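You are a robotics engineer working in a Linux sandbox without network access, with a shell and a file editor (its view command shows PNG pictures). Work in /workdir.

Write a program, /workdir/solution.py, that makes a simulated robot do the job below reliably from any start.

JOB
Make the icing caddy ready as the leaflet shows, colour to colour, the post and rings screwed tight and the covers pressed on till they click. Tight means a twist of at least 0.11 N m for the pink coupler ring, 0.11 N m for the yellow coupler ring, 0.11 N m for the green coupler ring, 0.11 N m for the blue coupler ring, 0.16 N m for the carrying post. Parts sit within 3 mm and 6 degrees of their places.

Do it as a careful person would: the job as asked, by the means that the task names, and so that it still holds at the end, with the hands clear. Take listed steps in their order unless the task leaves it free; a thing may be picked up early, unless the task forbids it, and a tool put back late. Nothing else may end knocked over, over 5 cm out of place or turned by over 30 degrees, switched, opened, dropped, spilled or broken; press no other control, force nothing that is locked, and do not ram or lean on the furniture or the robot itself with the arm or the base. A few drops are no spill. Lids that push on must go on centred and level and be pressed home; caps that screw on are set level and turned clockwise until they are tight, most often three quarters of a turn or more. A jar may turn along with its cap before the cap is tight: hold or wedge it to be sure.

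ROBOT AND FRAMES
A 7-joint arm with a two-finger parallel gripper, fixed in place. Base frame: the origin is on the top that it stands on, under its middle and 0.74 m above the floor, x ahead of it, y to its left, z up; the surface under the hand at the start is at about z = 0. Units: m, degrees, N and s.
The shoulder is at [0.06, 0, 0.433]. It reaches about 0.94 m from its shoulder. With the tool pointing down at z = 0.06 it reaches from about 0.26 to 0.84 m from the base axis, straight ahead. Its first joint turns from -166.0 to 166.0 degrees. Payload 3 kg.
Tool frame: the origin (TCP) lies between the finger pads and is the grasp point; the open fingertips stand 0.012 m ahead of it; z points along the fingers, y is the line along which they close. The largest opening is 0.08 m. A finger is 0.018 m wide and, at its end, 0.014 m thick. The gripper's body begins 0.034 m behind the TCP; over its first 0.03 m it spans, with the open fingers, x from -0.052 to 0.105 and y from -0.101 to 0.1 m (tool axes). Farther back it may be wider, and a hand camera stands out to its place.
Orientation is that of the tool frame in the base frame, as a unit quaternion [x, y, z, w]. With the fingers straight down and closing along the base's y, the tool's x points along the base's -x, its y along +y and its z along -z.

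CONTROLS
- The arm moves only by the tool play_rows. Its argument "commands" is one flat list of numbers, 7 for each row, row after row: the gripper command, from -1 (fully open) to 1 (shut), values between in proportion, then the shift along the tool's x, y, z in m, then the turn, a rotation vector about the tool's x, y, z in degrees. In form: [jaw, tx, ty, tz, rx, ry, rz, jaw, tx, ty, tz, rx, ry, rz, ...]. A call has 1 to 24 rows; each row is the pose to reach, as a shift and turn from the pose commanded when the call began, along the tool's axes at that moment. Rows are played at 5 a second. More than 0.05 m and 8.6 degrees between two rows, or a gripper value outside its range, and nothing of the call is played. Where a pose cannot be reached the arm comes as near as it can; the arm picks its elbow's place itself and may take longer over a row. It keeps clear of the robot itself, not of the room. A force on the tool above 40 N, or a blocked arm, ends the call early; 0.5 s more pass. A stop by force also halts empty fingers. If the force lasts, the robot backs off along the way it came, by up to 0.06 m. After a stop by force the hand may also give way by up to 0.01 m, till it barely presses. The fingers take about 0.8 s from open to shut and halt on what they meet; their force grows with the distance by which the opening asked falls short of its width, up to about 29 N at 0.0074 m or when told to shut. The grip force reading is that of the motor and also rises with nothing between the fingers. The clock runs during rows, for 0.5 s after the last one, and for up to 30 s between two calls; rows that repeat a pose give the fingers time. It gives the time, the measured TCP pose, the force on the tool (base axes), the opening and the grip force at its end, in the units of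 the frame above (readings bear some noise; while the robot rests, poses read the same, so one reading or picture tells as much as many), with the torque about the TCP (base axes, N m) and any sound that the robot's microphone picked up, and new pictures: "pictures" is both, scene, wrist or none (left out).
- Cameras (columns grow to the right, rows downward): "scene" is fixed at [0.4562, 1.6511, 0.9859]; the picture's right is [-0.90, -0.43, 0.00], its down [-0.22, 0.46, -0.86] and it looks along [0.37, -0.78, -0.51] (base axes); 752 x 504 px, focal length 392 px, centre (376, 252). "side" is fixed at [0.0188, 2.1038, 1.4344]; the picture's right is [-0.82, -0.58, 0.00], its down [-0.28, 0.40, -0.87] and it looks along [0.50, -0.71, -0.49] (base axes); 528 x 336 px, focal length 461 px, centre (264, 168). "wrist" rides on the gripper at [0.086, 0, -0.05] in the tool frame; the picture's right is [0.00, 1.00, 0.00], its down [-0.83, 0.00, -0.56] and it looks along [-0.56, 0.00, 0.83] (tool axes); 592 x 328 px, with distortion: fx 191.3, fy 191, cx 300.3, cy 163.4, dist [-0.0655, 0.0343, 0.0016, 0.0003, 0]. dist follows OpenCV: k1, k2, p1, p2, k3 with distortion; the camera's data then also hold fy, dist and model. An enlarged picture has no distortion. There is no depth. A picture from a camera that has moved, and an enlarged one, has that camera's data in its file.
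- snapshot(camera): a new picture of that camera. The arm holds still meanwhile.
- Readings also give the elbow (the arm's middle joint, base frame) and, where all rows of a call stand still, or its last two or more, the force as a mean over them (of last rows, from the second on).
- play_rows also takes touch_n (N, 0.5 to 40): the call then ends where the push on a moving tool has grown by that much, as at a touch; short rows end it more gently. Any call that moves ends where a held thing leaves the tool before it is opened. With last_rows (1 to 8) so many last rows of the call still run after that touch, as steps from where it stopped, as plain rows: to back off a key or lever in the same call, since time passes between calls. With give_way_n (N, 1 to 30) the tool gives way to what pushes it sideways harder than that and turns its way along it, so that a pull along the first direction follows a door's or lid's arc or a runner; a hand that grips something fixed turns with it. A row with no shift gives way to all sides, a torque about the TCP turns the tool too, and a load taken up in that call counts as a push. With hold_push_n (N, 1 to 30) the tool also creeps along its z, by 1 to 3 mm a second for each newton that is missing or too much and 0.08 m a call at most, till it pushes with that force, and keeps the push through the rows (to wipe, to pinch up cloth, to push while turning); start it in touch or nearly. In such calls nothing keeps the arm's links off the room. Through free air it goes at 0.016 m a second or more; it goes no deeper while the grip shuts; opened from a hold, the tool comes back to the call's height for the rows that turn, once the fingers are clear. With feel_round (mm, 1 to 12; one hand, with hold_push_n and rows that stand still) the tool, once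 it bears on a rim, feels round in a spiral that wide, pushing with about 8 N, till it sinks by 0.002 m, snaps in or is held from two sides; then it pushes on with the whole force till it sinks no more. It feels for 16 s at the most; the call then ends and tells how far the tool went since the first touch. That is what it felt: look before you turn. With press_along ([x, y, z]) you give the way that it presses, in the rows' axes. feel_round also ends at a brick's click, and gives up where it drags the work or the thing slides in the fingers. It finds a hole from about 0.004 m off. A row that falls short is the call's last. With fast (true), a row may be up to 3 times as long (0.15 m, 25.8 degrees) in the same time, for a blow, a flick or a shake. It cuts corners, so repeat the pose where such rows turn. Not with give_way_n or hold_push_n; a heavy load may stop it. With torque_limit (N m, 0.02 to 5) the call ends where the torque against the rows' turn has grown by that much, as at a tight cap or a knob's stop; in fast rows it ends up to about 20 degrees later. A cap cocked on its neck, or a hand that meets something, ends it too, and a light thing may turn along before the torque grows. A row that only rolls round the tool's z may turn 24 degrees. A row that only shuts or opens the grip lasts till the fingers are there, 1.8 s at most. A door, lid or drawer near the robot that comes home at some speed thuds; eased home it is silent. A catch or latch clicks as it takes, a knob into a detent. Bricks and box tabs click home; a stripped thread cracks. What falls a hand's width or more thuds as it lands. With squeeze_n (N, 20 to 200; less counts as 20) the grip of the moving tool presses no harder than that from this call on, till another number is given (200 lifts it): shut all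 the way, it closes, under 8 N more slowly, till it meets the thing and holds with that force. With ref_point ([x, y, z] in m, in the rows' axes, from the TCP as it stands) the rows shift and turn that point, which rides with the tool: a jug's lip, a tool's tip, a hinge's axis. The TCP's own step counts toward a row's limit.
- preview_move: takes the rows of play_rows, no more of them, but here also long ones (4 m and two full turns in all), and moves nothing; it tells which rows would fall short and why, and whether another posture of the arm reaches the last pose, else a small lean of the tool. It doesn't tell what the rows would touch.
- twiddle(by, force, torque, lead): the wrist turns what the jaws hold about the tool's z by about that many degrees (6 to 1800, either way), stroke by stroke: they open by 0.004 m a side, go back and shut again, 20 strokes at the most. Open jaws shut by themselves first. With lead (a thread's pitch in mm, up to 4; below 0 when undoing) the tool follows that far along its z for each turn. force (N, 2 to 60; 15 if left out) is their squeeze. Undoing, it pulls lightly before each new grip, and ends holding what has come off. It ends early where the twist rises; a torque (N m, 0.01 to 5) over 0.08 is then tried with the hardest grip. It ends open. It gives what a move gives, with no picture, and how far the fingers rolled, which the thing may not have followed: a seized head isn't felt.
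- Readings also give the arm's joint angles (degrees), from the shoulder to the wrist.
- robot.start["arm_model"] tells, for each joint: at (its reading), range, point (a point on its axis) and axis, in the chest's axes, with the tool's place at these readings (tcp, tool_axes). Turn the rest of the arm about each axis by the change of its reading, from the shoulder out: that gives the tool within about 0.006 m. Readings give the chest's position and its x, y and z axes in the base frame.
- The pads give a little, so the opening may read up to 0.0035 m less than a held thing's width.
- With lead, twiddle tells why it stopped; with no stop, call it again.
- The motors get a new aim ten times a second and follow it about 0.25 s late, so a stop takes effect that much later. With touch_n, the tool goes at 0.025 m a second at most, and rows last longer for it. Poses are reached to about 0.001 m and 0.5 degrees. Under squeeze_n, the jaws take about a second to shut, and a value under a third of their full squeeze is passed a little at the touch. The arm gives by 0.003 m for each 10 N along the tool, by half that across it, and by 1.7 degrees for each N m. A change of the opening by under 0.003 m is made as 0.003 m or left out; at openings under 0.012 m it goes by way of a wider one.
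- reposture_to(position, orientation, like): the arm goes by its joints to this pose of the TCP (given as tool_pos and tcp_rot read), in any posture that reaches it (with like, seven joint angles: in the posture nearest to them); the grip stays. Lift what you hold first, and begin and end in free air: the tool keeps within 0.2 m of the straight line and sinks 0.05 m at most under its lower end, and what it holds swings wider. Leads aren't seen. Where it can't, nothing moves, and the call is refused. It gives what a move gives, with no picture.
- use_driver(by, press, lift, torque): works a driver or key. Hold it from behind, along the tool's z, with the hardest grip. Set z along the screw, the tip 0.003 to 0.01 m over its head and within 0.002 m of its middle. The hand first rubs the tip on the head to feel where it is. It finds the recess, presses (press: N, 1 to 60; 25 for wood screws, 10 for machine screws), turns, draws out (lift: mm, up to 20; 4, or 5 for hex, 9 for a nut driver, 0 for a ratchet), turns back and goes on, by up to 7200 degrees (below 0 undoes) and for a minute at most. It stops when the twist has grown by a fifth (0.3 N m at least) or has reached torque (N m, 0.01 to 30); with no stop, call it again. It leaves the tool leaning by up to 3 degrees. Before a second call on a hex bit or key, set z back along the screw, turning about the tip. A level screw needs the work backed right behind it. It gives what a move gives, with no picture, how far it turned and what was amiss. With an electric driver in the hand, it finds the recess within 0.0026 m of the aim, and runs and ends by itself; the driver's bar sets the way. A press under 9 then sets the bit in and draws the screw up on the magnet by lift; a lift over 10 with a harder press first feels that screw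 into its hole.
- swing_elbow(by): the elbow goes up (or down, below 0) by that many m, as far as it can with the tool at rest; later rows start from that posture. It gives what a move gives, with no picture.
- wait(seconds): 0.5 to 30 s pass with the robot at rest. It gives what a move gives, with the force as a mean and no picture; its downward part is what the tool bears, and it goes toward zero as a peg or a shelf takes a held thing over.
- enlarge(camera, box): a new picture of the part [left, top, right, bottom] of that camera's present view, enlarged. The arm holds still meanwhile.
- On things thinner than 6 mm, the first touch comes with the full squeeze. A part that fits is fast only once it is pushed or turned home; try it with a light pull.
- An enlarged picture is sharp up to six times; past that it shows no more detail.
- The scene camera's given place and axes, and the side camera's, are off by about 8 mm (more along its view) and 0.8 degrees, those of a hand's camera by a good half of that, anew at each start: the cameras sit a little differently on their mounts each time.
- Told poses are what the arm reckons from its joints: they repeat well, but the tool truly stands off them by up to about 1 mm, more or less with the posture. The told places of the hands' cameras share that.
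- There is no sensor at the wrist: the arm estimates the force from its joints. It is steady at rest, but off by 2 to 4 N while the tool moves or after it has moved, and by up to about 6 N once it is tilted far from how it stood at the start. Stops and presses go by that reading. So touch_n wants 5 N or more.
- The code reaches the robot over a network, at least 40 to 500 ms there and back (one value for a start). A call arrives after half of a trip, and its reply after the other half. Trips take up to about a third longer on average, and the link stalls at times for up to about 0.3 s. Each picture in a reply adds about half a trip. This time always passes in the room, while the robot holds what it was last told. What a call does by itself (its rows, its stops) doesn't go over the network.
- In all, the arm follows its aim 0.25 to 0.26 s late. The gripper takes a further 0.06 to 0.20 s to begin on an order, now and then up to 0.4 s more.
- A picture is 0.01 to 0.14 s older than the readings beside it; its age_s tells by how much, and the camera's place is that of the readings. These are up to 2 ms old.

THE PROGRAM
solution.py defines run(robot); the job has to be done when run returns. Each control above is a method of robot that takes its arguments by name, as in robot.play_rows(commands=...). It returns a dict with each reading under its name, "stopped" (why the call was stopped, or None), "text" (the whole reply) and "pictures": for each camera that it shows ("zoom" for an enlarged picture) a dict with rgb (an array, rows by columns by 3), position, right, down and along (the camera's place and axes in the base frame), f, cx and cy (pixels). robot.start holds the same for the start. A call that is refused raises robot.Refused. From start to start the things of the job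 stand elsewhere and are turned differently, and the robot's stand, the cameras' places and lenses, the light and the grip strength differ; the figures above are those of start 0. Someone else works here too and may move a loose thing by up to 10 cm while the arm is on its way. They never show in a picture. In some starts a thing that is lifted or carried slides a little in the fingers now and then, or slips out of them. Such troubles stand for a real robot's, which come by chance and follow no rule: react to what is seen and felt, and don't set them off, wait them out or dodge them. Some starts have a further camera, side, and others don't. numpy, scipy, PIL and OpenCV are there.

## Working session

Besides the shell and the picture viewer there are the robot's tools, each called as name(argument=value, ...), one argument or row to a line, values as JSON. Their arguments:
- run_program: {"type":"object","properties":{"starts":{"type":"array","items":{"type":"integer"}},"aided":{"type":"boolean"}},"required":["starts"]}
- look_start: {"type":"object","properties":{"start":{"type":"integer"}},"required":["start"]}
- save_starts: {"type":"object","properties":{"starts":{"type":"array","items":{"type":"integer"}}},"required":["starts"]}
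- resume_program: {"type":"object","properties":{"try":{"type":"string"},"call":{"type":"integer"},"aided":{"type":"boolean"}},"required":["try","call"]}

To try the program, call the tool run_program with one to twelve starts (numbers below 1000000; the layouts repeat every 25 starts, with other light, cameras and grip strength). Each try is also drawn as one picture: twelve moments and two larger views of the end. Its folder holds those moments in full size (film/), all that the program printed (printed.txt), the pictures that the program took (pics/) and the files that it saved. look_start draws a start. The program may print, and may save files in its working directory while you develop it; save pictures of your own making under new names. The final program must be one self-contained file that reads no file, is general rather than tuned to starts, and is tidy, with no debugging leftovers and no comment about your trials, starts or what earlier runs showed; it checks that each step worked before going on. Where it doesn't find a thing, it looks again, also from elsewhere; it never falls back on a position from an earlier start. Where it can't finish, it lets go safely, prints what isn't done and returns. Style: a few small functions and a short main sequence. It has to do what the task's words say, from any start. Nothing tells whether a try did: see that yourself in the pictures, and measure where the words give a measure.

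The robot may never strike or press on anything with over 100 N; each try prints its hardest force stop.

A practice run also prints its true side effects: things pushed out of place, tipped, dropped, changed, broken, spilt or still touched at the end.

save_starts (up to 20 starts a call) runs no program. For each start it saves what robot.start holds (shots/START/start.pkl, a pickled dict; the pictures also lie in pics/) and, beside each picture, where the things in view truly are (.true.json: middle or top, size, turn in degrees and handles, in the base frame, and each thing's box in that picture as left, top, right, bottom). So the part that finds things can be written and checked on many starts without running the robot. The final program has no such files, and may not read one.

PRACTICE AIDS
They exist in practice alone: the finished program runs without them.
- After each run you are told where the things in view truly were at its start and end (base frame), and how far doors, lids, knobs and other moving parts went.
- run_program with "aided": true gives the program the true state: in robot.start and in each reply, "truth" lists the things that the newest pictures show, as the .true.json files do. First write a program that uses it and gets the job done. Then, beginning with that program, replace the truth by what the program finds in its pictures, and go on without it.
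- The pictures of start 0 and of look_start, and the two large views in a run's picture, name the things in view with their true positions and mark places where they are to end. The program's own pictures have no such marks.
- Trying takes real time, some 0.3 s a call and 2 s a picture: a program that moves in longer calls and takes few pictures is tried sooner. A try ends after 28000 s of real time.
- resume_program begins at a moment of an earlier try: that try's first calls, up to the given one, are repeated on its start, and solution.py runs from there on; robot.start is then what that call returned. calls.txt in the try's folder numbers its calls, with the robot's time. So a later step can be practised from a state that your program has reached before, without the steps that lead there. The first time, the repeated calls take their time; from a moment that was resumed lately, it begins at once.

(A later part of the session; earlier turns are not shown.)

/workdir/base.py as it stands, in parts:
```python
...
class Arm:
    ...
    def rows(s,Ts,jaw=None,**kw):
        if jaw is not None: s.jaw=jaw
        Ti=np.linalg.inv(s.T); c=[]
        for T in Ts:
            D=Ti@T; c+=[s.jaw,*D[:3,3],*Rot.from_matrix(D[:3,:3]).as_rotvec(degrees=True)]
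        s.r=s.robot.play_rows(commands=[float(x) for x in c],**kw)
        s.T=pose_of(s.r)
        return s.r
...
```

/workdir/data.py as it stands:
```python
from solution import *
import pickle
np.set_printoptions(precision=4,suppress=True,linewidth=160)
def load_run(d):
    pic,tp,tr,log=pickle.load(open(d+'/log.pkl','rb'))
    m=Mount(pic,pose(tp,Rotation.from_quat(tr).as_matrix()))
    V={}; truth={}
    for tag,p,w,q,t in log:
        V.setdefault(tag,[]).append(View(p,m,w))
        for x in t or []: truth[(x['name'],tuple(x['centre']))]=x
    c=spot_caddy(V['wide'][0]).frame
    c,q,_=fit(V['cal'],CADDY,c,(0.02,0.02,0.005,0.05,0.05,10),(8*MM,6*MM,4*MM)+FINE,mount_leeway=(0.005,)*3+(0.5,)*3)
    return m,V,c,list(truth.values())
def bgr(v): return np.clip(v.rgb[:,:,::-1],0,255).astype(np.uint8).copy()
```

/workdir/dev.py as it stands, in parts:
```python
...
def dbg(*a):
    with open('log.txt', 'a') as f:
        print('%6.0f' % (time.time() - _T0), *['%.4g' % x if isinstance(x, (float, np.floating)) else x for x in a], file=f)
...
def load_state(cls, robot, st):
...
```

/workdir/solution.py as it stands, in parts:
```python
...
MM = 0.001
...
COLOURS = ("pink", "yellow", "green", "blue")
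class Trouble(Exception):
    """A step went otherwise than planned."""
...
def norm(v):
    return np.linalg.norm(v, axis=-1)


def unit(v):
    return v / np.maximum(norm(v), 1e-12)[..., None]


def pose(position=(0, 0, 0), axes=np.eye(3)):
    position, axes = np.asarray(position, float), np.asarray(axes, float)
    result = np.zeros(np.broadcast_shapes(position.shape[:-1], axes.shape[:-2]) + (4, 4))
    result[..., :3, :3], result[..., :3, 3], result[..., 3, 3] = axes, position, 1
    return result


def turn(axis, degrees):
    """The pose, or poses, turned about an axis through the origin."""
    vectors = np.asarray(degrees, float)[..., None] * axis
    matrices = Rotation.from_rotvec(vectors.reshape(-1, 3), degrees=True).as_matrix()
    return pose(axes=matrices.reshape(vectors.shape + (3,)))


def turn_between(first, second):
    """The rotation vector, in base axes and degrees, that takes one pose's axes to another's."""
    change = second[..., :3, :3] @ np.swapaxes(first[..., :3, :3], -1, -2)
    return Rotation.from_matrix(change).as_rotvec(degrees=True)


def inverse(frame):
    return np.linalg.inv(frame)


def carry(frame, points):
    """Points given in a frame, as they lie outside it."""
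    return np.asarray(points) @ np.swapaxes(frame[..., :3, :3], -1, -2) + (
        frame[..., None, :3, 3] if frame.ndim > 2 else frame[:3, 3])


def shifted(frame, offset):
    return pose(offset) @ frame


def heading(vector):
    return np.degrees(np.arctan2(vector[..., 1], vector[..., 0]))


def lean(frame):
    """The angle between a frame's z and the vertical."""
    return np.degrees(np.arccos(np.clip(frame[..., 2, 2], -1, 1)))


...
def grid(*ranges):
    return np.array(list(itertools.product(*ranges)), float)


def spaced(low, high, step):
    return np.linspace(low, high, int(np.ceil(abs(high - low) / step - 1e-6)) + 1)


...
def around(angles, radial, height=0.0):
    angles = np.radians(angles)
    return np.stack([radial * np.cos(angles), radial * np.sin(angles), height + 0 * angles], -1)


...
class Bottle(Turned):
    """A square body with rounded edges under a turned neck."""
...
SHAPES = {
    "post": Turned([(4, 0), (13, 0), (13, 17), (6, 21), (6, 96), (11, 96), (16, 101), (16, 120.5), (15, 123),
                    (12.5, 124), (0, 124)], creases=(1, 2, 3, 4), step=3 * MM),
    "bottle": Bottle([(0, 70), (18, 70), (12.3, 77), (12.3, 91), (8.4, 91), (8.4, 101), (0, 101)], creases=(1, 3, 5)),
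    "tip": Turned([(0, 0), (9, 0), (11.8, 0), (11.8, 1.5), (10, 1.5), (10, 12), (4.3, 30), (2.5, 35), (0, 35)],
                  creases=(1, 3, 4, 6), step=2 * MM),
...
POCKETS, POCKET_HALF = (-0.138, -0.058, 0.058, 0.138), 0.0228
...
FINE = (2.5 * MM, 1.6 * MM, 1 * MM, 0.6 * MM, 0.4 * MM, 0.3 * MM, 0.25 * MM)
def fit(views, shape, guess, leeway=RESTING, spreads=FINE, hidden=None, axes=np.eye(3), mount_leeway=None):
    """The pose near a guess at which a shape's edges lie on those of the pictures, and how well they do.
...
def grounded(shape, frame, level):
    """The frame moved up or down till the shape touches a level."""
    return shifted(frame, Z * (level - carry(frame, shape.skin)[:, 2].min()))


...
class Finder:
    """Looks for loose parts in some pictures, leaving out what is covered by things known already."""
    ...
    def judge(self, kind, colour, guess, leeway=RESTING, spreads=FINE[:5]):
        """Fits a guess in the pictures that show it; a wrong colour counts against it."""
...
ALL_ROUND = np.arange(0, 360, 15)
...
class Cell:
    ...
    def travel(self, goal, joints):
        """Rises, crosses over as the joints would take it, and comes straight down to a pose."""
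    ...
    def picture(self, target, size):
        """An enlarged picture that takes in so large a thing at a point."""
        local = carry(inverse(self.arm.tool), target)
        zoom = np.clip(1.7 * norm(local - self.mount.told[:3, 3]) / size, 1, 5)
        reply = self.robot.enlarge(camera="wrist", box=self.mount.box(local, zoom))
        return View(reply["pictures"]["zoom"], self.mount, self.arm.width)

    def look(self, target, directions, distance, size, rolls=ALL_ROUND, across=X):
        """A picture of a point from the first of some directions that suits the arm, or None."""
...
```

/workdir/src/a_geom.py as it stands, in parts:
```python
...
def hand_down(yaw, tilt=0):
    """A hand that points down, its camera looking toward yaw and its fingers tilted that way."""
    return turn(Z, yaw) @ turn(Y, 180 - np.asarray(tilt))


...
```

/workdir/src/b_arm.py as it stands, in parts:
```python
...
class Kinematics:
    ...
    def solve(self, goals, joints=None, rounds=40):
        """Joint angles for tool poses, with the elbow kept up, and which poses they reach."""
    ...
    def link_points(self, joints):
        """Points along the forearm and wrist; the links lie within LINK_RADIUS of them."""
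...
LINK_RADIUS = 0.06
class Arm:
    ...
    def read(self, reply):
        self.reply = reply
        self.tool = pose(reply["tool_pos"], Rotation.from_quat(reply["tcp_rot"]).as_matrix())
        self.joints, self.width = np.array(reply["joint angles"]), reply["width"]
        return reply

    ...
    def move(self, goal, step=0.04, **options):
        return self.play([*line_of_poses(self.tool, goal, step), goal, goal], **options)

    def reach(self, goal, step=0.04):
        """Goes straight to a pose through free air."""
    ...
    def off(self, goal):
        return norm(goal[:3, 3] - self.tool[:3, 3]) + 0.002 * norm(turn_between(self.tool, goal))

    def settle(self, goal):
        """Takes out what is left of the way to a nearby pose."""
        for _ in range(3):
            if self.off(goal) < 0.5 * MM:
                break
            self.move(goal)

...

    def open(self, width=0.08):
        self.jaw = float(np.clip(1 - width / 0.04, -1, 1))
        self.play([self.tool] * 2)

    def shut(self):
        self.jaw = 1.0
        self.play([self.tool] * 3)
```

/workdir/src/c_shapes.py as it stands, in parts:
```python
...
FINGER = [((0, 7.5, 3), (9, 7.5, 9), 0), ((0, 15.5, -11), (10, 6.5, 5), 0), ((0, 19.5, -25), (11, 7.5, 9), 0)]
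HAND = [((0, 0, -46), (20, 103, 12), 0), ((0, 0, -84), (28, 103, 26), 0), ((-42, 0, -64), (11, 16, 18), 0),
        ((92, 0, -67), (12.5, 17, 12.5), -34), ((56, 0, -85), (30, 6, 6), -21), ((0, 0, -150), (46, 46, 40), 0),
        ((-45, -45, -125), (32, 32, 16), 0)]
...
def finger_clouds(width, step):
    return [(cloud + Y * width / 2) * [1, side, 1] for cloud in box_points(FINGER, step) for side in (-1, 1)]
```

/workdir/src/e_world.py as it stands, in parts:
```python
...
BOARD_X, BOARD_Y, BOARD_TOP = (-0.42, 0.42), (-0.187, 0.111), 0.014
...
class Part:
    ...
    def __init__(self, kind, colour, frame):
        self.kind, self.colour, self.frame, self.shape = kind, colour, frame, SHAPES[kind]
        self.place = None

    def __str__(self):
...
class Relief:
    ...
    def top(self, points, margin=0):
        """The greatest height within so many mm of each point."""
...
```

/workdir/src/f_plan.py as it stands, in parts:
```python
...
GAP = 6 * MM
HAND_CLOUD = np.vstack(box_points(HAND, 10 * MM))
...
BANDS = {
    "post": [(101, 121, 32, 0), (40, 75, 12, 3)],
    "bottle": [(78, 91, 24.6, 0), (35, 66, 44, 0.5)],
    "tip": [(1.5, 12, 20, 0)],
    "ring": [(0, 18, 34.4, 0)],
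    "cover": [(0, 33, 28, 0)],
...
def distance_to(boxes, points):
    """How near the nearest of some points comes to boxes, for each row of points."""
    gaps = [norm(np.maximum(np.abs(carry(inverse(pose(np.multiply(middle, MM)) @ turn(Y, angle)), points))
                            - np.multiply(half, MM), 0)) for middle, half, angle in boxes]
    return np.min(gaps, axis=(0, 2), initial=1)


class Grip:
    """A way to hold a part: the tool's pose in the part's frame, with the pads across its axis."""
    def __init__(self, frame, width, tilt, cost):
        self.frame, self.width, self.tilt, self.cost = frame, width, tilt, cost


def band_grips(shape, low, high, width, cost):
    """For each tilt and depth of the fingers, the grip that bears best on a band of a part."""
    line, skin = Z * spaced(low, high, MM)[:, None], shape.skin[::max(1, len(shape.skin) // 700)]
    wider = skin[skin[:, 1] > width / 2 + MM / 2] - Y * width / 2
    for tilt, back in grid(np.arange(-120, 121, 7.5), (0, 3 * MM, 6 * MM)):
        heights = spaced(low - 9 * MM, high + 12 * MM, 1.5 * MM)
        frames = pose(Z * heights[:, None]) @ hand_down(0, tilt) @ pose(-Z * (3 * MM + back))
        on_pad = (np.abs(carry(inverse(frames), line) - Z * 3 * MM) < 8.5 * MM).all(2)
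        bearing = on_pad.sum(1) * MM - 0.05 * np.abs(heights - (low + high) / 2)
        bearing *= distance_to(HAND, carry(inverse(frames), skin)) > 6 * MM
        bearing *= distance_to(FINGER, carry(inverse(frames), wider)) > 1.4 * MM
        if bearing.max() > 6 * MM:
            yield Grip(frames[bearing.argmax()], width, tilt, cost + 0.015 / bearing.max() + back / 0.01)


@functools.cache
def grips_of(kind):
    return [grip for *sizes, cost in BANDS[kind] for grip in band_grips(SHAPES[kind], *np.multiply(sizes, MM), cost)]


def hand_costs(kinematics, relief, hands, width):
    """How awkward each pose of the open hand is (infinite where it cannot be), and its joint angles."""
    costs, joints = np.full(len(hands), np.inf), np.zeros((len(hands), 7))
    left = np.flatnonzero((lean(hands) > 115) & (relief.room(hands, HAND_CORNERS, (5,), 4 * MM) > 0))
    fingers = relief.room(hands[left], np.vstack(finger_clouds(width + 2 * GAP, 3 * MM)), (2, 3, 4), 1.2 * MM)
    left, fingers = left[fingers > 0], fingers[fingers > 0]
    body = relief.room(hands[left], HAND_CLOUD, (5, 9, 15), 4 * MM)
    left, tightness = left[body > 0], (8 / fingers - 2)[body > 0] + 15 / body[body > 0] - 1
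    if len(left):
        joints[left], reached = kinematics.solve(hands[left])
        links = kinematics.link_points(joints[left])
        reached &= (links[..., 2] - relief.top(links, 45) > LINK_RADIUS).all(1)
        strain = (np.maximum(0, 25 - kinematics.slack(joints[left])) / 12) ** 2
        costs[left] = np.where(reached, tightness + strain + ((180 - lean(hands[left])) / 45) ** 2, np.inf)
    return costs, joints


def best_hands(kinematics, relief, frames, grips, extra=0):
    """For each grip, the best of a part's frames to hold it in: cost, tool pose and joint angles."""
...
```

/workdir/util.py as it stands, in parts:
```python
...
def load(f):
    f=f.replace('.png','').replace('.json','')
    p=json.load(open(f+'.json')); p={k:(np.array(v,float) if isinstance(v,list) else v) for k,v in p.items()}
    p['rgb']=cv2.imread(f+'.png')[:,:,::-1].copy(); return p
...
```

```bash
cd /workdir && cat > src/i_hand.py <<'E'


# ---------------------------------------------------------------- picking up and putting down

Plan = collections.namedtuple("Plan", "cost grip pick pick_joints put put_joints")
HOVER = 0.055
# How far out of plumb a part may be let go and still right itself.
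RIGHTS_ITSELF = {"post": (0,), "bottle": (0, 7.5), "tip": (0, 12, 24), "ring": (0, 15, 30, 42), "cover": (0, 7.5, 15)}


def spins(kind):
    """The turns about its axis that leave a part looking the same."""
    return turn(Z, np.arange(0, 360, 90 if kind == "bottle" else 15))


def flipped(shape, frame):
    return frame @ pose(shape.middle) @ turn(Y, 180) @ pose(-shape.middle)


def plan_move(cell, part, goals, extra=0, steepest=180, most=200):
    """The best way to take a part to one of some poses with a single grip, or None."""
    kinematics, world = cell.arm.kinematics, cell.world
    grips = [grip for grip in grips_of(part.kind) if abs(grip.tilt) <= steepest
             and (lean(goals @ grip.frame) > 115).any()]
    picks = best_hands(kinematics, world.relief(), part.frame @ spins(part.kind), grips)
    grips = sorted(picks, key=lambda grip: grip.cost + picks[grip][0])[:most]
    puts = best_hands(kinematics, world.relief(without=part), goals, grips, extra)
    plans = [Plan(grip.cost + picks[grip][0] + puts[grip][0], grip, *picks[grip][1:], *puts[grip][1:]) for grip in puts]
    return min(plans, key=lambda plan: plan.cost, default=None)


def free_spots(world, part, count=5):
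    """Level places with room round them, within easy reach and near the part."""
    relief = world.relief(without=part)
    spots = carry(world.board, grid(spaced(-0.55, 0.55, 0.015), spaced(-0.17, 0.12, 0.015), [0]))
    spots[:, 2] = relief.top(spots)
    rings = spots[:, None] + around(np.arange(0, 360, 20), np.arange(0.01, 0.121, 0.01)[:, None]).reshape(-1, 3)
    steps = (relief.top(rings, 5) - rings[..., 2]).reshape(len(spots), 12, -1)
    level = np.cumprod((np.abs(steps) < MM).all(2), 1).sum(1) * 0.01
    room = np.cumprod((steps < 5 * MM).all(2), 1).sum(1) * 0.01
    merits = room + 0.5 * np.minimum(level, 0.07) - 0.05 * norm(spots - part.middle) - 0.3 * np.maximum(0, np.abs(norm(spots) - 0.58) - 0.1)
    merits[(level < 0.025) | (spots[:, 2] > BOARD_TOP + MM)] = -np.inf
    for _ in range(count):
        best = merits.argmax()
        if np.isfinite(merits[best]):
            yield spots[best], level[best]
        merits[norm(spots - spots[best]) < 0.08] = -np.inf


def plan_standing(cell, part):
    """The best way to stand a part upright on a free spot."""
    tilts = np.unique(np.outer((-1, 1), RIGHTS_ITSELF[part.kind]))
    stances = np.array([grounded(part.shape, turn(Y, tilt), 0) for tilt in tilts])
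    goals = np.array([pose(spot) @ turn(Z, ALL_ROUND[::2, None]) @ stances for spot, _ in free_spots(cell.world, part)])
    extra = np.abs(tilts) / 10 + 0.2 * np.arange(len(goals))[:, None, None] + np.zeros(goals.shape[:3])
    return plan_move(cell, part, goals.reshape(-1, 4, 4), extra.ravel(), most=20)


def refit(cell, part, views):
    """Fits a part anew in close pictures, either way round. Tells whether it is still there."""
    finder = Finder(views, cell.world, [other for other in cell.world.parts if other is not part
                                        and norm(other.middle - views[0].eye) < norm(part.middle - views[0].eye)])
    guesses = [part.frame] + [flipped(part.shape, part.frame)] * (part.kind in ("ring", "cover") and part.doubtful)
    fits = [finder.judge(part.kind, part.colour, guess, spreads=FINE) for guess in guesses]
    dbg("refit", part, [(round(f.quality, 2), round(f.evidence)) for f in fits], (fits[0].frame - part.frame)[:3, 3] * 1e3)  #D
    found = max(fits, key=lambda one: one.evidence)
    if found.quality > 0.4:
        part.frame = found.frame
    return found.quality > 0.4


def look_into(cell, part):
    """Looks along a lying part's axis to see at which end its mouth is."""
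    axis = part.frame[:3, 2] * [1, 1, 0]
    directions = [Z + slant * sign * unit(axis) for slant in (0.9, 0.6) for sign in (-1, 1)]
    view = cell.look(part.middle, directions, 0.22, 0.1, across=np.cross(axis, Z))
    if view and not refit(cell, part, [view]):
        raise Trouble(f"the {part} is no longer where it was")
    part.doubtful = False


def pick(cell, part, plan):
    arm, before = cell.arm, part.frame
    arm.set_width(plan.grip.width + 2 * GAP)
    cell.travel(shifted(plan.pick, Z * HOVER), plan.pick_joints)
    if not refit(cell, part, [cell.picture(part.middle, part.shape.length + 0.05)]):
        raise Trouble(f"the {part} is no longer where it was")
    hand = part.frame @ inverse(before) @ plan.pick
    arm.reach(shifted(hand, Z * 0.03))
    arm.move(hand, touch_n=9)
    if arm.off(hand) > 4 * MM:
        raise Trouble(f"the hand met something on its way down to the {part}")
    arm.settle(hand)
    cell.grip = inverse(arm.tool) @ part.frame
    arm.shut()
    if not -4.5 * MM < arm.width - plan.grip.width < 2 * MM:
        raise Trouble(f"the fingers did not get the {part}")
    cell.held = part
    cell.grip[1, 3] -= carry(cell.grip, part.shape.middle)[1]


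def see_grip(cell, view):
    """Finds how the held part sits in the fingers."""
    shape, axes = cell.held.shape, view.tool[:3, :3]
    leeway = (0.004, 0.001, 0.004, 0.5, 8, 0.5)
    found = fit([view], shape, view.tool @ cell.grip, leeway, (4 * MM,) + FINE, axes=axes)
    new = inverse(view.tool) @ found.frame
    dbg("grip", cell.held, found.quality, (carry(new, shape.middle) - carry(cell.grip, shape.middle)) * 1e3, turn_between(cell.grip, new))  #D
    if found.quality < 0.35:
        raise Trouble(f"the {cell.held} has shifted in the fingers")
    cell.grip = new


def hand_for(cell, goal):
    """The tool's pose that brings the held part to a pose, a round one turned as little as may be."""
    now = cell.arm.tool @ cell.grip
    options = goal @ (spins("bottle") if cell.held.kind == "bottle" else turn(Z, np.arange(0, 360, 0.25)))
    return options[norm(turn_between(now, options)).argmin()] @ inverse(cell.grip)


def let_go(cell, width):
    arm, part = cell.arm, cell.held
    part.frame, cell.held = arm.tool @ cell.grip, None
    arm.open(width + 2 * GAP)
    arm.reach(shifted(arm.tool, Z * 0.05), 0.02)


def set_down(cell, plan):
    """Puts the held part down on the free spot that a plan ends at."""
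    arm, part, goal = cell.arm, cell.held, plan.put @ plan.grip.inverse
    cell.travel(shifted(plan.put, Z * 0.03), plan.put_joints)
    see_grip(cell, cell.picture(carry(arm.tool @ cell.grip, part.shape.middle), part.shape.length + 0.04))
    hand = goal @ inverse(cell.grip)
    arm.reach(shifted(hand, Z * 0.008))
    arm.move(shifted(hand, -Z * 0.002), 0.002, touch_n=5)
    let_go(cell, plan.grip.width)
    foot = part.frame[:3, 3]
    part.frame = pose([*foot[:2], cell.world.floor.top(foot)]) @ turn(Z, heading(part.frame[:3, 1]) - 90)
E
python3 - <<'E'
s=open('/workdir/src/f_plan.py').read()
s=s.replace("self.frame, self.width, self.tilt, self.cost = frame, width, tilt, cost","self.frame, self.inverse, self.width, self.tilt, self.cost = frame, inverse(frame), width, tilt, cost")
s=s.replace('''    return [grip for *sizes, cost in BANDS[kind] for grip in band_grips(SHAPES[kind], *np.multiply(sizes, MM), cost)]
''','''    grips = [grip for *sizes, cost in BANDS[kind] for grip in band_grips(SHAPES[kind], *np.multiply(sizes, MM), cost)]
    if kind == "bottle":
        grips += [Grip(turn(Z, spin) @ grip.frame, grip.width, grip.tilt, grip.cost)
                  for grip in grips if grip.width < 2 * Bottle.HALF for spin in range(15, 90, 15)]
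    return grips
''')
open('/workdir/src/f_plan.py','w').write(s)
s=open('/workdir/src/e_world.py').read()
s=s.replace("        self.place = None\n","        self.place, self.doubtful = None, True\n")
open('/workdir/src/e_world.py','w').write(s)
s=open('/workdir/src/b_arm.py').read()
s=s.replace('''    def open(self, width=0.08):
        self.jaw = float(np.clip(1 - width / 0.04, -1, 1))
''','''    def set_width(self, width):
        """Sets the opening that the fingers take during the next rows."""
        self.jaw = float(np.clip(1 - width / 0.04, -1, 1))

    def open(self, width=0.08):
        self.set_width(width)
''')
open('/workdir/src/b_arm.py','w').write(s)
E
cat > res.sh <<'E'
#!/bin/bash
# res.sh statefile exp.py : build with embedded state
cat src/[a-z]_*.py dev.py > solution.py
python3 -c "
import base64,zlib,sys
print('STATE = pickle.loads(zlib.decompress(base64.b64decode(%r)))'%base64.b64encode(zlib.compress(open('$1','rb').read())))" >> solution.py
cat $2 >> solution.py
E
chmod +x res.sh
cat > t4.py <<'E'
from data import *
import time,sys
st=pickle.load(open(sys.argv[1],'rb'))
cell=load_state(Cell,None,st); W=cell.world
np.set_printoptions(precision=3)
for p in W.parts:
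    t=time.time()
    h={'post':0.05,'bottle':0.022,'tip':0.113,'ring':0.0995,'cover':0.1175}[p.kind]
    x=0 if p.kind=='post' else POCKETS[COLOURS.index(p.colour or 'yellow')]
    pl=plan_move(cell,p,W.board@pose([x,0,h])@spins(p.kind),steepest=8 if p.kind=='post' else 180)
    d=lambda pl: pl and 'cost %.1f tilt %d w %d pick lean %.0f put lean %.0f q %s %s'%(pl.cost,pl.grip.tilt,pl.grip.width*1e3,180-lean(pl.pick),180-lean(pl.put),pl.pick_joints.round().astype(int),pl.put_joints.round().astype(int))
    print('%-14s lean %3.0f'%(p,lean(p.frame)),d(pl),'%.1fs'%(time.time()-t))
    if not pl or pl.cost>8:
        t=time.time(); pl=plan_standing(cell,p); print('      stand',d(pl),pl and carry(inverse(W.board),pl.put[:3,3]),'%.1fs'%(time.time()-t))
E
./res.sh runs/007_start0/state_0052_survey.pkl /dev/null && python3 t4.py runs/007_start0/state_0052_survey.pkl
```

```text
pink bottle    lean   0 cost 1.1 tilt 7 w 24 pick lean 7 put lean 8 q [ 8 67  0 62 -9 50 83] [  18   38    0  114    1   35 -178] 2.7s
yellow bottle  lean   0 cost 1.1 tilt 7 w 24 pick lean 7 put lean 8 q [  3  37   2 122  19  20 -90] [  25   35    0  122    6   30 -160] 1.2s
green bottle   lean   0 cost 1.1 tilt 7 w 24 pick lean 7 put lean 8 q [  3  48   1 101   9  25 -41] [  37   32    0  128   10   26 -152] 1.3s
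blue bottle    lean   0 cost 1.1 tilt 7 w 24 pick lean 7 put lean 8 q [ 13  32  -2 138  -4   3  14] [  45   31    1  131   19   21 -121] 1.2s
post           lean  88 None 1.6sTraceback (most recent call last):
  File "/workdir/t4.py", line 14, in <module>
    t=time.time(); pl=plan_standing(cell,p); print('      stand',d(pl),pl and carry(inverse(W.board),pl.put[:3,3]),'%.1fs'%(time.time()-t))
                      ~~~~~~~~~~~~~^^^^^^^^
  File "/workdir/solution.py", line 1134, in plan_standing
    goals = np.array([pose(spot) @ turn(Z, ALL_ROUND[::2, None]) @ stances for spot, _ in free_spots(cell.world, part)])
                                                                                          ~~~~~~~~~~^^^^^^^^^^^^^^^^^^
  File "/workdir/solution.py", line 1117, in free_spots
    rings = spots[:, None] + around(np.arange(0, 360, 20), np.arange(0.01, 0.121, 0.01)[:, None]).reshape(-1, 3)
                             ~~~~~~^^^^^^^^^^^^^^^^^^^^^^^^^^^^^^^^^^^^^^^^^^^^^^^^^^^^^^^^^^^^^^
  File "/workdir/solution.py", line 256, in around
    return np.stack([radial * np.cos(angles), radial * np.sin(angles), height + 0 * angles], -1)
           ~~~~~~~~^^^^^^^^^^^^^^^^^^^^^^^^^^^^^^^^^^^^^^^^^^^^^^^^^^^^^^^^^^^^^^^^^^^^^^^^^^^^^
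    raise ValueError('all input arrays must have the same shape')
ValueError: all input arrays must have the same shape
```

```bash
cd /workdir && python3 - <<'E'
s=open('/workdir/src/c_shapes.py').read()
s=s.replace("return np.stack([radial * np.cos(angles), radial * np.sin(angles), height + 0 * angles], -1)","return np.stack(np.broadcast_arrays(radial * np.cos(angles), radial * np.sin(angles), height), -1)")
open('/workdir/src/c_shapes.py','w').write(s)
s=open('/workdir/src/f_plan.py').read()
s=s.replace("cost + 0.015 / bearing.max() + back / 0.01)","cost + 0.015 / bearing.max() + back / 0.01 + 0.7 * (tilt != 0))")
open('/workdir/src/f_plan.py','w').write(s)
E
wc -l src/*.py; ./res.sh runs/007_start0/state_0052_survey.pkl /dev/null && python3 t4.py runs/007_start0/state_0052_survey.pkl
```

```text
   99 src/a_geom.py
  129 src/b_arm.py
  162 src/c_shapes.py
  228 src/d_view.py
  107 src/e_world.py
   85 src/f_plan.py
  141 src/g_find.py
  129 src/h_cell.py
  138 src/i_hand.py
 1218 total
pink bottle    lean   0 cost 1.2 tilt 0 w 24 pick lean 0 put lean 0 q [  7  68   0  59   0  53 -44] [  18   36    0  120    0   23 -117] 2.7s
yellow bottle  lean   0 cost 1.2 tilt 0 w 24 pick lean 0 put lean 0 q [  5  37   0 121   0  22 -27] [  25   33    0  127    0   20 -109] 1.2s
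green bottle   lean   0 cost 1.2 tilt 0 w 24 pick lean 0 put lean 0 q [  4  49   0  96   0  35 -78] [ 38  31   0 132   0  17 -97] 1.2s
blue bottle    lean   0 cost 1.2 tilt 0 w 24 pick lean 0 put lean 0 q [ 11  31   0 134   0  15 -65] [ 47  30   0 133   0  17 -88] 1.2s
post           lean  88 None 1.6s
      stand None None 0.1s
pink ring      lean   0 None 0.6s
      stand None None 0.1s
yellow ring    lean   0 None 0.1s
      stand None None 0.1s
green ring     lean   0 None 0.1s
      stand None None 0.1s
blue ring      lean  90 None 0.1s
      stand cost 6.1 tilt -82 w 34 pick lean 7 put lean 52 q [ 88  44  -7 139   1  -9  40] [80 59  1 97 64 59 28] [0.551 0.122 0.018] 0.6s
pink cover     lean  90 cost 4.3 tilt 60 w 28 pick lean 30 put lean 60 q [ 56  79   0  47 -12  82 -20] [   4   55    0   85   41   89 -151] 1.2s
yellow cover   lean  90 cost 4.0 tilt 60 w 28 pick lean 30 put lean 60 q [ 86  45 -29 134 -75  10 -20] [  10   48    0   99   46   81 -153] 0.4s
green cover    lean  90 None 0.1s
      stand None None 0.2s
blue cover     lean  90 cost 3.3 tilt 45 w 28 pick lean 45 put lean 45 q [ 75  51   0 108 -33  61 -16] [  35   33    0  124   60   53 -150] 0.3s
tip            lean   0 cost 1.7 tilt 0 w 20 pick lean 0 put lean 0 q [35 58  0 93  0 29 42] [  25   31    0  128    0   21 -109] 1.2s
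tip            lean   0 cost 1.7 tilt 0 w 20 pick lean 0 put lean 0 q [40 59  0 90  0 31 35] [  25   31    0  128    0   21 -109] 0.7s
tip            lean   0 cost 1.7 tilt 0 w 20 pick lean 0 put lean 0 q [44 60  0 88  0 32 39] [  25   31    0  128    0   21 -109] 0.8s
tip            lean 107 None 0.0s
      stand None None 0.2s
```

```bash
cd /workdir && python3 - <<'E'
s=open('/workdir/src/f_plan.py').read()
a=s.index("def band_grips"); b=s.index("@functools.cache")
s=s[:a]+'''def band_grips(shape, low, high, width, cost):
    """For each tilt and depth of the fingers, the grip that bears best on a band, and some higher up."""
    line, skin = Z * spaced(low, high, MM)[:, None], shape.skin[::max(1, len(shape.skin) // 500)]
    wider = shape.skin[shape.skin[:, 1] > width / 2 + MM / 2] - Y * width / 2
    wider, heights = wider[::1 + len(wider) // 500], np.arange(low - 9 * MM, high + 15 * MM, 1.5 * MM)
    for tilt, back in grid(np.arange(-120, 121, 7.5), (0, 3 * MM, 6 * MM)):
        frames = pose(Z * heights[:, None]) @ hand_down(0, tilt) @ pose(-Z * (3 * MM + back))
        on_pad = (np.abs(carry(inverse(frames), line) - Z * 3 * MM) < 8.5 * MM).all(2)
        bearing = on_pad.sum(1) * MM - 0.05 * np.abs(heights - (low + high) / 2)
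        bearing *= distance_to(HAND, carry(inverse(frames), skin)) > 6 * MM
        bearing *= distance_to(FINGER, carry(inverse(frames), wider)) > 1.4 * MM
        higher = (2, 4, 6) if not back and low < 0.01 and abs(tilt) < 55 else ()
        for index in bearing.argmax() + np.array([0, *higher]):
            if index < len(heights) and bearing[index] > 5 * MM and (tilt or not back):
                yield Grip(frames[index], width, tilt, cost + 0.015 / bearing[index] + back / 0.01 + 0.7 * (tilt != 0))


'''+s[b:]
open('/workdir/src/f_plan.py','w').write(s)
E
cat > t5.py <<'E'
from data import *
import time,sys
def diagnose(cell,p,relief=None,frames=None):
    W=cell.world; kin=cell.arm.kinematics; relief=relief or W.relief()
    frames=p.frame@spins(p.kind) if frames is None else frames
    for tilt in np.arange(-120,121,7.5):
      for width in {g.width for g in grips_of(p.kind)}:
        gs=[g for g in grips_of(p.kind) if g.tilt==tilt and g.width==width]
        if not gs: continue
        h=(frames@np.array([g.frame for g in gs])[:,None]).reshape(-1,4,4)
        h=h[lean(h)>115]
        if not len(h): continue
        f=relief.room(h,np.vstack(finger_clouds(width+2*GAP,3*MM)),(2,3,4),1.2*MM)>0
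        b=relief.room(h,HAND_CLOUD,(5,),4*MM)>0
        q,ok=kin.solve(h); links=kin.link_points(q); l=(links[...,2]-relief.top(links,45)>LINK_RADIUS).all(1)
        print('tilt %4.0f w%d n%3d fing %3d body %3d both %3d ik %3d +ik %3d +links %3d'%(tilt,width*1e3,len(h),f.sum(),b.sum(),(f&b).sum(),ok.sum(),(f&b&ok).sum(),(f&b&ok&l).sum()))
if __name__=='__main__':
    cell=load_state(Cell,None,pickle.load(open(sys.argv[1],'rb')))
    for i in sys.argv[2:]:
        p=cell.world.parts[int(i)]; B=inverse(cell.world.board); print(p,carry(B,p.middle),(B@p.frame)[:3,2]); diagnose(cell,p)
E
./res.sh runs/007_start0/state_0052_survey.pkl /dev/null && python3 t4.py runs/007_start0/state_0052_survey.pkl | tail -19 | cut -c1-150;  python3 t5.py runs/007_start0/state_0052_survey.pkl 4 11 16 | grep -v "w12" | awk '!/^tilt/ || ($2>=-105 && $2<=105)' | cut -c1-90
```

```text
green bottle   lean   0 cost 1.2 tilt 0 w 24 pick lean 0 put lean 0 q [  4  49   0  96   0  35 -78] [ 38  31   0 132   0  17 -97] 1.3s
blue bottle    lean   0 cost 1.2 tilt 0 w 24 pick lean 0 put lean 0 q [ 11  31   0 134   0  15 -65] [ 47  30   0 133   0  17 -88] 1.3s
post           lean  88 None 1.3s
      stand None None 0.1s
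pink ring      lean   0 cost 1.0 tilt 0 w 34 pick lean 0 put lean 0 q [ 28  40   0 141   0  -1  23] [  18   36    0  120    0   24 -117] 1.1s
yellow ring    lean   0 cost 1.0 tilt 0 w 34 pick lean 0 put lean 0 q [  72   50    0  112    0   18 -137] [  25   33    0  127    0   20 -109] 1.1s
green ring     lean   0 cost 1.0 tilt 0 w 34 pick lean 0 put lean 0 q [  63   68    0   71    0   41 -148] [ 38  30   0 132   0  17 -97] 1.1s
blue ring      lean  90 None 0.1s
      stand cost 6.1 tilt -82 w 34 pick lean 7 put lean 52 q [ 88  44  -7 139   1  -9  40] [80 59  1 97 64 59 28] [0.551 0.122 0.018] 0.6s
pink cover     lean  90 cost 4.3 tilt 60 w 28 pick lean 30 put lean 60 q [ 56  79   0  47 -12  82 -20] [   4   55    0   85   41   89 -151] 0.9s
yellow cover   lean  90 cost 4.0 tilt 60 w 28 pick lean 30 put lean 60 q [ 86  45 -29 134 -75  10 -20] [  10   48    0   99   46   81 -153] 0.4s
green cover    lean  90 None 0.1s
      stand None None 0.2s
blue cover     lean  90 cost 3.3 tilt 45 w 28 pick lean 45 put lean 45 q [ 75  51   0 108 -33  61 -16] [  35   33    0  124   60   53 -150] 0.5s
tip            lean   0 cost 1.7 tilt 0 w 20 pick lean 0 put lean 0 q [35 58  0 93  0 29 42] [  25   31    0  128    0   21 -109] 1.4s
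tip            lean   0 cost 1.7 tilt 0 w 20 pick lean 0 put lean 0 q [40 59  0 90  0 31 35] [  25   31    0  128    0   21 -109] 0.8s
tip            lean   0 cost 1.7 tilt 0 w 20 pick lean 0 put lean 0 q [44 60  0 88  0 32 39] [  25   31    0  128    0   21 -109] 0.9s
tip            lean 107 None 0.0s
      stand None None 0.2s
post [-0.2085 -0.0891  0.0288] [0.0957 0.995  0.0297]
tilt -105 w32 n 27 fing   0 body   0 both   0 ik  22 +ik   0 +links   0
tilt  -98 w32 n 27 fing   0 body   0 both   0 ik  24 +ik   0 +links   0
tilt  -90 w32 n 27 fing   0 body   0 both   0 ik  27 +ik   0 +links   0
tilt  -82 w32 n 27 fing   0 body   0 both   0 ik  27 +ik   0 +links   0
tilt  -75 w32 n 27 fing   0 body   0 both   0 ik  27 +ik   0 +links   0
tilt  -68 w32 n 27 fing   0 body   0 both   0 ik  24 +ik   0 +links   0
tilt  -60 w32 n 27 fing   0 body   0 both   0 ik  18 +ik   0 +links   0
tilt  -52 w32 n 21 fing   0 body   0 both   0 ik  12 +ik   0 +links   0
tilt  -45 w32 n 21 fing   0 body   0 both   0 ik   9 +ik   0 +links   0
tilt  -38 w32 n 21 fing   0 body   0 both   0 ik   9 +ik   0 +links   0
tilt  -30 w32 n 15 fing   0 body   0 both   0 ik   3 +ik   0 +links   0
tilt   30 w32 n 15 fing   0 body   0 both   0 ik   0 +ik   0 +links   0
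tilt   38 w32 n 21 fing   0 body   0 both   0 ik   0 +ik   0 +links   0
tilt   45 w32 n 21 fing   0 body   0 both   0 ik   3 +ik   0 +links   0
tilt   52 w32 n 21 fing   0 body   0 both   0 ik   6 +ik   0 +links   0
tilt   60 w32 n 27 fing   0 body   0 both   0 ik  10 +ik   0 +links   0
tilt   68 w32 n 27 fing   0 body   0 both   0 ik  12 +ik   0 +links   0
tilt   75 w32 n 27 fing   0 body   0 both   0 ik  15 +ik   0 +links   0
tilt   82 w32 n 27 fing   0 body   0 both   0 ik  15 +ik   0 +links   0
tilt   90 w32 n 27 fing   0 body   0 both   0 ik  15 +ik   0 +links   0
tilt   98 w32 n 27 fing   0 body   0 both   0 ik  15 +ik   0 +links   0
tilt  105 w32 n 27 fing   0 body   0 both   0 ik  15 +ik   0 +links   0
green cover [0.072  0.0882 0.028 ] [ 0.8058 -0.5922 -0.    ]
tilt -105 w28 n 27 fing   4 body   3 both   3 ik  15 +ik   3 +links   0
tilt  -98 w28 n 27 fing   4 body   3 both   3 ik  15 +ik   3 +links   3
tilt  -90 w28 n 27 fing   4 body   5 both   4 ik  18 +ik   4 +links   3
tilt  -82 w28 n 27 fing   3 body   6 both   3 ik  18 +ik   3 +links   3
tilt  -75 w28 n 27 fing   1 body   6 both   1 ik  16 +ik   0 +links   0
tilt  -68 w28 n 27 fing   0 body   0 both   0 ik   9 +ik   0 +links   0
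tilt  -60 w28 n 27 fing   0 body   0 both   0 ik  11 +ik   0 +links   0
tilt  -52 w28 n 42 fing   0 body   0 both   0 ik   6 +ik   0 +links   0
tilt  -45 w28 n 42 fing   0 body   0 both   0 ik   6 +ik   0 +links   0
tilt  -38 w28 n 42 fing   0 body   0 both   0 ik   9 +ik   0 +links   0
tilt  -30 w28 n 30 fing   0 body   0 both   0 ik   5 +ik   0 +links   0
tilt   30 w28 n 30 fing   0 body   0 both   0 ik  30 +ik   0 +links   0
tilt   38 w28 n 42 fing   0 body   0 both   0 ik  42 +ik   0 +links   0
tilt   45 w28 n 42 fing   0 body   0 both   0 ik  42 +ik   0 +links   0
tilt   52 w28 n 42 fing   0 body   0 both   0 ik  42 +ik   0 +links   0
tilt   60 w28 n 27 fing   0 body   1 both   0 ik  27 +ik   0 +links   0
tilt   68 w28 n 27 fing   0 body   6 both   0 ik  27 +ik   0 +links   0
tilt   75 w28 n 27 fing   1 body   6 both   1 ik  27 +ik   1 +links   1
tilt   82 w28 n 27 fing   3 body   6 both   3 ik  21 +ik   3 +links   3
tilt   90 w28 n 27 fing   4 body   5 both   4 ik  18 +ik   4 +links   3
tilt   98 w28 n 27 fing   4 body   3 both   3 ik  15 +ik   3 +links   3
tilt  105 w28 n 27 fing   4 body   3 both   3 ik  15 +ik   3 +links   0
tip [-0.2855 -0.2145  0.008 ] [ 0.2701 -0.9174 -0.2924]
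tilt -105 w20 n 27 fing   2 body   9 both   2 ik   0 +ik   0 +links   0
tilt  -98 w20 n 27 fing   2 body   8 both   2 ik   0 +ik   0 +links   0
tilt  -90 w20 n 27 fing   1 body   8 both   1 ik   0 +ik   0 +links   0
tilt  -82 w20 n 27 fing   1 body   8 both   1 ik   0 +ik   0 +links   0
tilt  -75 w20 n 21 fing   1 body   2 both   1 ik   0 +ik   0 +links   0
tilt  -68 w20 n 21 fing   0 body   0 both   0 ik   0 +ik   0 +links   0
tilt  -60 w20 n 14 fing   0 body   0 both   0 ik   0 +ik   0 +links   0
tilt  -52 w20 n 10 fing   0 body   0 both   0 ik   0 +ik   0 +links   0
tilt  -45 w20 n  6 fing   0 body   0 both   0 ik   0 +ik   0 +links   0
tilt   45 w20 n  6 fing   0 body   0 both   0 ik   0 +ik   0 +links   0
tilt   52 w20 n 10 fing   0 body   0 both   0 ik   0 +ik   0 +links   0
tilt   60 w20 n 14 fing   0 body   1 both   0 ik   0 +ik   0 +links   0
tilt   68 w20 n 21 fing   0 body   3 both   0 ik   0 +ik   0 +links   0
tilt   75 w20 n 21 fing   1 body   7 both   1 ik   0 +ik   0 +links   0
tilt   82 w20 n 27 fing   1 body   8 both   1 ik   0 +ik   0 +links   0
tilt   90 w20 n 27 fing   1 body   8 both   1 ik   0 +ik   0 +links   0
tilt   98 w20 n 27 fing   2 body   8 both   2 ik   4 +ik   0 +links   0
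tilt  105 w20 n 27 fing   2 body   3 both   0 ik   6 +ik   0 +links   0
```

```bash
cd /workdir && python3 - <<'E'
s=open('/workdir/src/f_plan.py').read()
s=s.replace('"tip": [(1.5, 12, 20, 0)],','"tip": [(1.5, 12, 20, 0), (-3, 4, 23.6, 2)],')
s=s.replace("np.arange(-120, 121, 7.5)","np.arange(-172.5, 181, 7.5)")
s=s.replace("(2, 3, 4), 1.2 * MM)","(2, 3, 4), 0.6 * MM)")
open('/workdir/src/f_plan.py','w').write(s)
s=open('/workdir/src/i_hand.py').read()
a=s.index("def plan_standing"); b=s.index("def refit")
s=s[:a]+'''def stances(part, tilt, misses):
    """Poses in which to let a part go so that it comes to rest at a tilt, and how far each is off."""
    misses = np.unique(np.outer((-1, 1), misses))
    frames = [grounded(part.shape, turn(Y, tilt + miss) @ pose(-part.shape.middle * bool(tilt)), 0) for miss in misses]
    return np.array(frames), np.abs(misses)


def plan_standing(cell, part, spots):
    """The best way to stand a part upright on one of some free spots."""
    frames, misses = stances(part, 0, RIGHTS_ITSELF[part.kind])
    goals = pose(spots)[:, None, None] @ turn(Z, ALL_ROUND[::2, None]) @ frames
    extra = misses / 10 + 0.2 * np.arange(len(spots))[:, None, None] + np.zeros(goals.shape[:3])
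    return plan_move(cell, part, goals.reshape(-1, 4, 4), extra.ravel(), most=30)


def plan_laying(cell, part, spots):
    """The best way to lay a part down on a free spot so that it can be turned upright from there."""
    frames, misses = stances(part, LYING[part.kind], (0, 12) if lean(part.frame) > 130 else (0,))
    goals = pose(spots)[:, None, None, None] @ turn(Z, ALL_ROUND[::2, None, None]) @ frames[:, None] @ turn(Z, (0, 180))
    grips = sorted((grip for grip in grips_of(part.kind) if 37 < LYING[part.kind] - grip.tilt < 53), key=lambda grip: grip.cost)[:8]
    onward = [hand_costs(cell.arm.kinematics, cell.world.relief(without=part), goals[:, :, misses.argmin(), side].reshape(-1, 4, 4) @ grip.frame, grip.width)[0]
              for grip in grips for side in (0, 1)]
    extra = np.min(onward, 0).reshape(*goals.shape[:2], 1, 1) + misses[:, None] / 10 + np.zeros(goals.shape[:4])
    return plan_move(cell, part, goals.reshape(-1, 4, 4), extra.ravel(), most=20)


'''+s[b:]
s=s.replace("yield spots[best], level[best]","yield spots[best]")
s=s.replace('''RIGHTS_ITSELF = {''','''LYING = {"post": 88.3, "bottle": 90, "tip": 107, "ring": 90, "cover": 90}
RIGHTS_ITSELF = {''')
s=s.replace("def free_spots(world, part, count=5)","def free_spots(world, part, count=4)")
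open('/workdir/src/i_hand.py','w').write(s)
s=open('/workdir/t4.py').read()
s=s.replace("t=time.time(); pl=plan_standing(cell,p); print('      stand',d(pl),pl and carry(inverse(W.board),pl.put[:3,3]),'%.1fs'%(time.time()-t))","""spots=np.array(list(free_spots(W,p)))
        for f in (plan_standing,plan_laying):
            t=time.time(); pl=f(cell,p,spots); print('      ',f.__name__[5:],d(pl),pl and carry(inverse(W.board),pl.put[:3,3]),'%.1fs'%(time.time()-t))""")
s=s.replace("    print('%-14s lean","    if not pl or pl.cost>3: print('%-14s lean")
open('/workdir/t4.py','w').write(s)
E
./res.sh runs/007_start0/state_0052_survey.pkl /dev/null && python3 t4.py runs/007_start0/state_0052_survey.pkl | cut -c1-170
```

```text
post           lean  88 None 2.0s
       standing None None 0.1s
       laying cost 5.5 tilt -82 w 12 pick lean 6 put lean 6 q [ 16  60   0  90   5  25 -28] [ 86  60  -1  93 -10  25  64] [ 0.549 -0.001  0.018] 1.8s
blue ring      lean  90 None 0.1s
       standing cost 6.1 tilt -67 w 34 pick lean 27 put lean 53 q [127  53 -36 139 -18  -5  75] [79 59  1 97 64 59 28] [0.547 0.117 0.019] 0.8s
       laying cost 2.3 tilt -90 w 34 pick lean 0 put lean 0 q [ 79  42   0 137  -1   1  37] [ 93  51   0 112   0  17 -87] [0.55 0.12 0.02] 2.2s
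pink cover     lean  90 cost 4.3 tilt 60 w 28 pick lean 30 put lean 60 q [ 56  79   0  47 -12  82 -20] [   4   55    0   85   41   89 -151] 1.2s
yellow cover   lean  90 cost 4.0 tilt 60 w 28 pick lean 30 put lean 60 q [ 86  45 -29 134 -75  10 -20] [  10   48    0   99   46   81 -153] 0.4s
green cover    lean  90 None 0.1s
       standing None None 0.1s
       laying cost 2.3 tilt 90 w 28 pick lean 0 put lean 0 q [ 38  39   0 143  -1  -2 -60] [ 91  53   0 107   0  20  61] [0.55  0.092 0.017] 1.9s
blue cover     lean  90 cost 3.3 tilt 45 w 28 pick lean 45 put lean 45 q [ 75  51   0 108 -33  61 -16] [  35   33    0  124   60   53 -150] 0.4s
tip            lean 107 None 0.1s
       standing None None 0.1s
       laying None None 0.9s
```

```bash
cd /workdir && python3 - <<'E'
from t5 import *
cell=load_state(Cell,None,pickle.load(open('runs/007_start0/state_0052_survey.pkl','rb')))
p=cell.world.parts[16]; W=cell.world; kin=cell.arm.kinematics; relief=W.relief()
print(p.frame, carry(inverse(W.board),p.frame[:3,3]))
for g in grips_of('tip'):
    if not 105<abs(g.tilt)<165: continue
    h=p.frame@spins('tip')@g.frame
    h=h[lean(h)>125]
    q,ok=kin.solve(h)
    for hh,qq in zip(h[ok],q[ok]):
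        if abs(hh[2,1])>0.1: continue
        pts=carry(hh,np.vstack(finger_clouds(g.width+2*GAP,3*MM)))
        d=pts[:,2]-relief.top(pts,2); k=d.argmin()
        b=carry(hh,HAND_CLOUD); 
        print(g.tilt,g.width,(g.frame[[0,2],3]*1e3).round(1),'lean %.0f fing %.1f at'%(180-lean(hh),d[k]*1e3),carry(inverse(W.board),pts[k]).round(3),'body %.1f'%((b[:,2]-relief.top(b,5)).min()*1e3),qq.round())
E
```

```text
[[-0.1404 -0.8772  0.4592  0.8507]
 [-0.2565  0.4801  0.8389  0.2064]
 [-0.9563 -0.     -0.2924  0.0131]
 [ 0.      0.      0.      1.    ]] [-0.2902 -0.1985  0.0131]
-157.5 0.02 [ 1.1 12.2] lean 50 fing -5.7 at [-0.254 -0.187  0.008] body -63.6 [11. 94.  1. 33. 70. 38. 77.]
-157.5 0.02 [ 2.3 12.5] lean 50 fing -4.7 at [-0.254 -0.187  0.009] body -62.5 [11. 94.  1. 33. 70. 38. 77.]
-157.5 0.02 [ 3.4 12.7] lean 50 fing -3.7 at [-0.254 -0.188  0.01 ] body -61.5 [11. 94.  1. 34. 70. 38. 77.]
-150.0 0.02 [ 3.  12.8] lean 43 fing -2.7 at [-0.256 -0.204 -0.003] body -39.1 [12. 95.  1. 31. 56. 38. 89.]
-150.0 0.02 [ 4.5 13.2] lean 43 fing -1.4 at [-0.256 -0.205 -0.001] body -37.8 [12. 95.  1. 31. 56. 38. 89.]
150.0 0.02 [-3.  12.8] lean 43 fing -2.7 at [-0.256 -0.204 -0.003] body -115.9 [ 12.  95.   1.  31.  56.  38. -91.]
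150.0 0.02 [-4.5 13.2] lean 43 fing -1.4 at [-0.256 -0.205 -0.001] body -114.6 [ 12.  95.   1.  31.  56.  38. -91.]
157.5 0.02 [-1.1 12.2] lean 50 fing -5.7 at [-0.254 -0.187  0.008] body -134.0 [  11.   94.    1.   33.   70.   38. -103.]
157.5 0.02 [-2.3 12.5] lean 50 fing -4.7 at [-0.254 -0.187  0.009] body -133.0 [  11.   94.    1.   33.   70.   38. -103.]
157.5 0.02 [-3.4 12.7] lean 50 fing -3.7 at [-0.254 -0.188  0.01 ] body -132.0 [  11.   94.    1.   34.   70.   38. -103.]
-157.5 0.023600000000000003 [ 1.1 -2.8] lean 50 fing -11.7 at [-0.259 -0.188  0.002] body -65.5 [10. 88.  1. 44. 74. 38. 70.]
-157.5 0.023600000000000003 [ 2.3 -5.5] lean 50 fing -11.7 at [-0.259 -0.188  0.002] body -63.6 [10. 86.  1. 46. 75. 37. 69.]
-157.5 0.023600000000000003 [ 3.4 -6.8] lean 50 fing -10.2 at [-0.259 -0.187  0.004] body -64.3 [10. 86.  2. 47. 75. 37. 69.]
-150.0 0.023600000000000003 [ 1.5 -2.6] lean 43 fing -11.5 at [-0.259 -0.187  0.003] body -51.1 [11. 87.  1. 44. 62. 35. 81.]
-150.0 0.023600000000000003 [ 3.  -5.2] lean 43 fing -11.5 at [-0.259 -0.187  0.003] body -49.3 [11. 86.  1. 46. 62. 35. 80.]
-150.0 0.023600000000000003 [ 4.5 -6.3] lean 43 fing -9.7 at [-0.26  -0.186  0.004] body -47.5 [11. 85.  1. 46. 62. 35. 80.]
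-142.5 0.023600000000000003 [ 1.8 -2.4] lean 35 fing -13.5 at [-0.259 -0.187  0.001] body -32.5 [11. 88.  1. 42. 47. 36. 94.]
-142.5 0.023600000000000003 [ 3.7 -4.8] lean 35 fing -11.0 at [-0.26  -0.186  0.003] body -35.9 [11. 87.  1. 44. 48. 35. 93.]
-142.5 0.023600000000000003 [ 5.5 -5.6] lean 35 fing -9.0 at [-0.26  -0.185  0.005] body -34.6 [11. 86.  1. 45. 48. 35. 93.]
-135.0 0.023600000000000003 [ 2.1 -2.1] lean 28 fing -13.1 at [-0.26  -0.186  0.001] body -4.1 [ 12.  90.   1.  36.  33.  40. 107.]
-135.0 0.023600000000000003 [ 4.2 -4.2] lean 28 fing -10.5 at [-0.26  -0.184  0.004] body -15.9 [ 12.  89.   1.  39.  34.  39. 106.]
-135.0 0.023600000000000003 [ 6.4 -4.9] lean 28 fing -8.2 at [-0.26  -0.184  0.006] body -13.6 [ 12.  88.   1.  40.  34.  38. 106.]
135.0 0.023600000000000003 [-2.1 -2.1] lean 28 fing -13.1 at [-0.26  -0.186  0.001] body -86.3 [ 12.  90.   1.  36.  33.  39. -73.]
135.0 0.023600000000000003 [-4.2 -4.2] lean 28 fing -10.5 at [-0.26  -0.184  0.004] body -87.6 [ 12.  89.   1.  39.  34.  39. -74.]
135.0 0.023600000000000003 [-6.4 -4.9] lean 28 fing -8.2 at [-0.26  -0.184  0.006] body -85.4 [ 12.  88.   1.  40.  34.  38. -74.]
142.5 0.023600000000000003 [-1.8 -2.4] lean 35 fing -13.5 at [-0.259 -0.187  0.001] body -101.5 [ 11.  88.   1.  42.  47.  36. -86.]
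142.5 0.023600000000000003 [-3.7 -4.8] lean 35 fing -11.0 at [-0.26  -0.186  0.003] body -102.0 [ 11.  87.   1.  44.  48.  35. -87.]
142.5 0.023600000000000003 [-5.5 -5.6] lean 35 fing -9.0 at [-0.26  -0.185  0.005] body -100.0 [ 11.  86.   1.  45.  48.  35. -87.]
150.0 0.023600000000000003 [-1.5 -2.6] lean 43 fing -11.5 at [-0.259 -0.187  0.003] body -116.6 [ 11.  87.   1.  44.  62.  35. -99.]
150.0 0.023600000000000003 [-3.  -5.2] lean 43 fing -11.5 at [-0.259 -0.187  0.003] body -114.4 [  11.   86.    1.   46.   62.   35. -100.]
150.0 0.023600000000000003 [-4.5 -6.3] lean 43 fing -9.7 at [-0.26  -0.186  0.004] body -112.6 [  11.   85.    1.   46.   62.   35. -100.]
157.5 0.023600000000000003 [-1.1 -2.8] lean 50 fing -11.7 at [-0.259 -0.188  0.002] body -130.4 [  10.   88.    1.   44.   74.   38. -110.]
157.5 0.023600000000000003 [-2.3 -5.5] lean 50 fing -11.7 at [-0.259 -0.188  0.002] body -129.3 [  10.   86.    1.   46.   75.   37. -111.]
157.5 0.023600000000000003 [-3.4 -6.8] lean 50 fing -10.2 at [-0.259 -0.187  0.004] body -127.9 [  10.   86.    2.   47.   75.   37. -111.]
```

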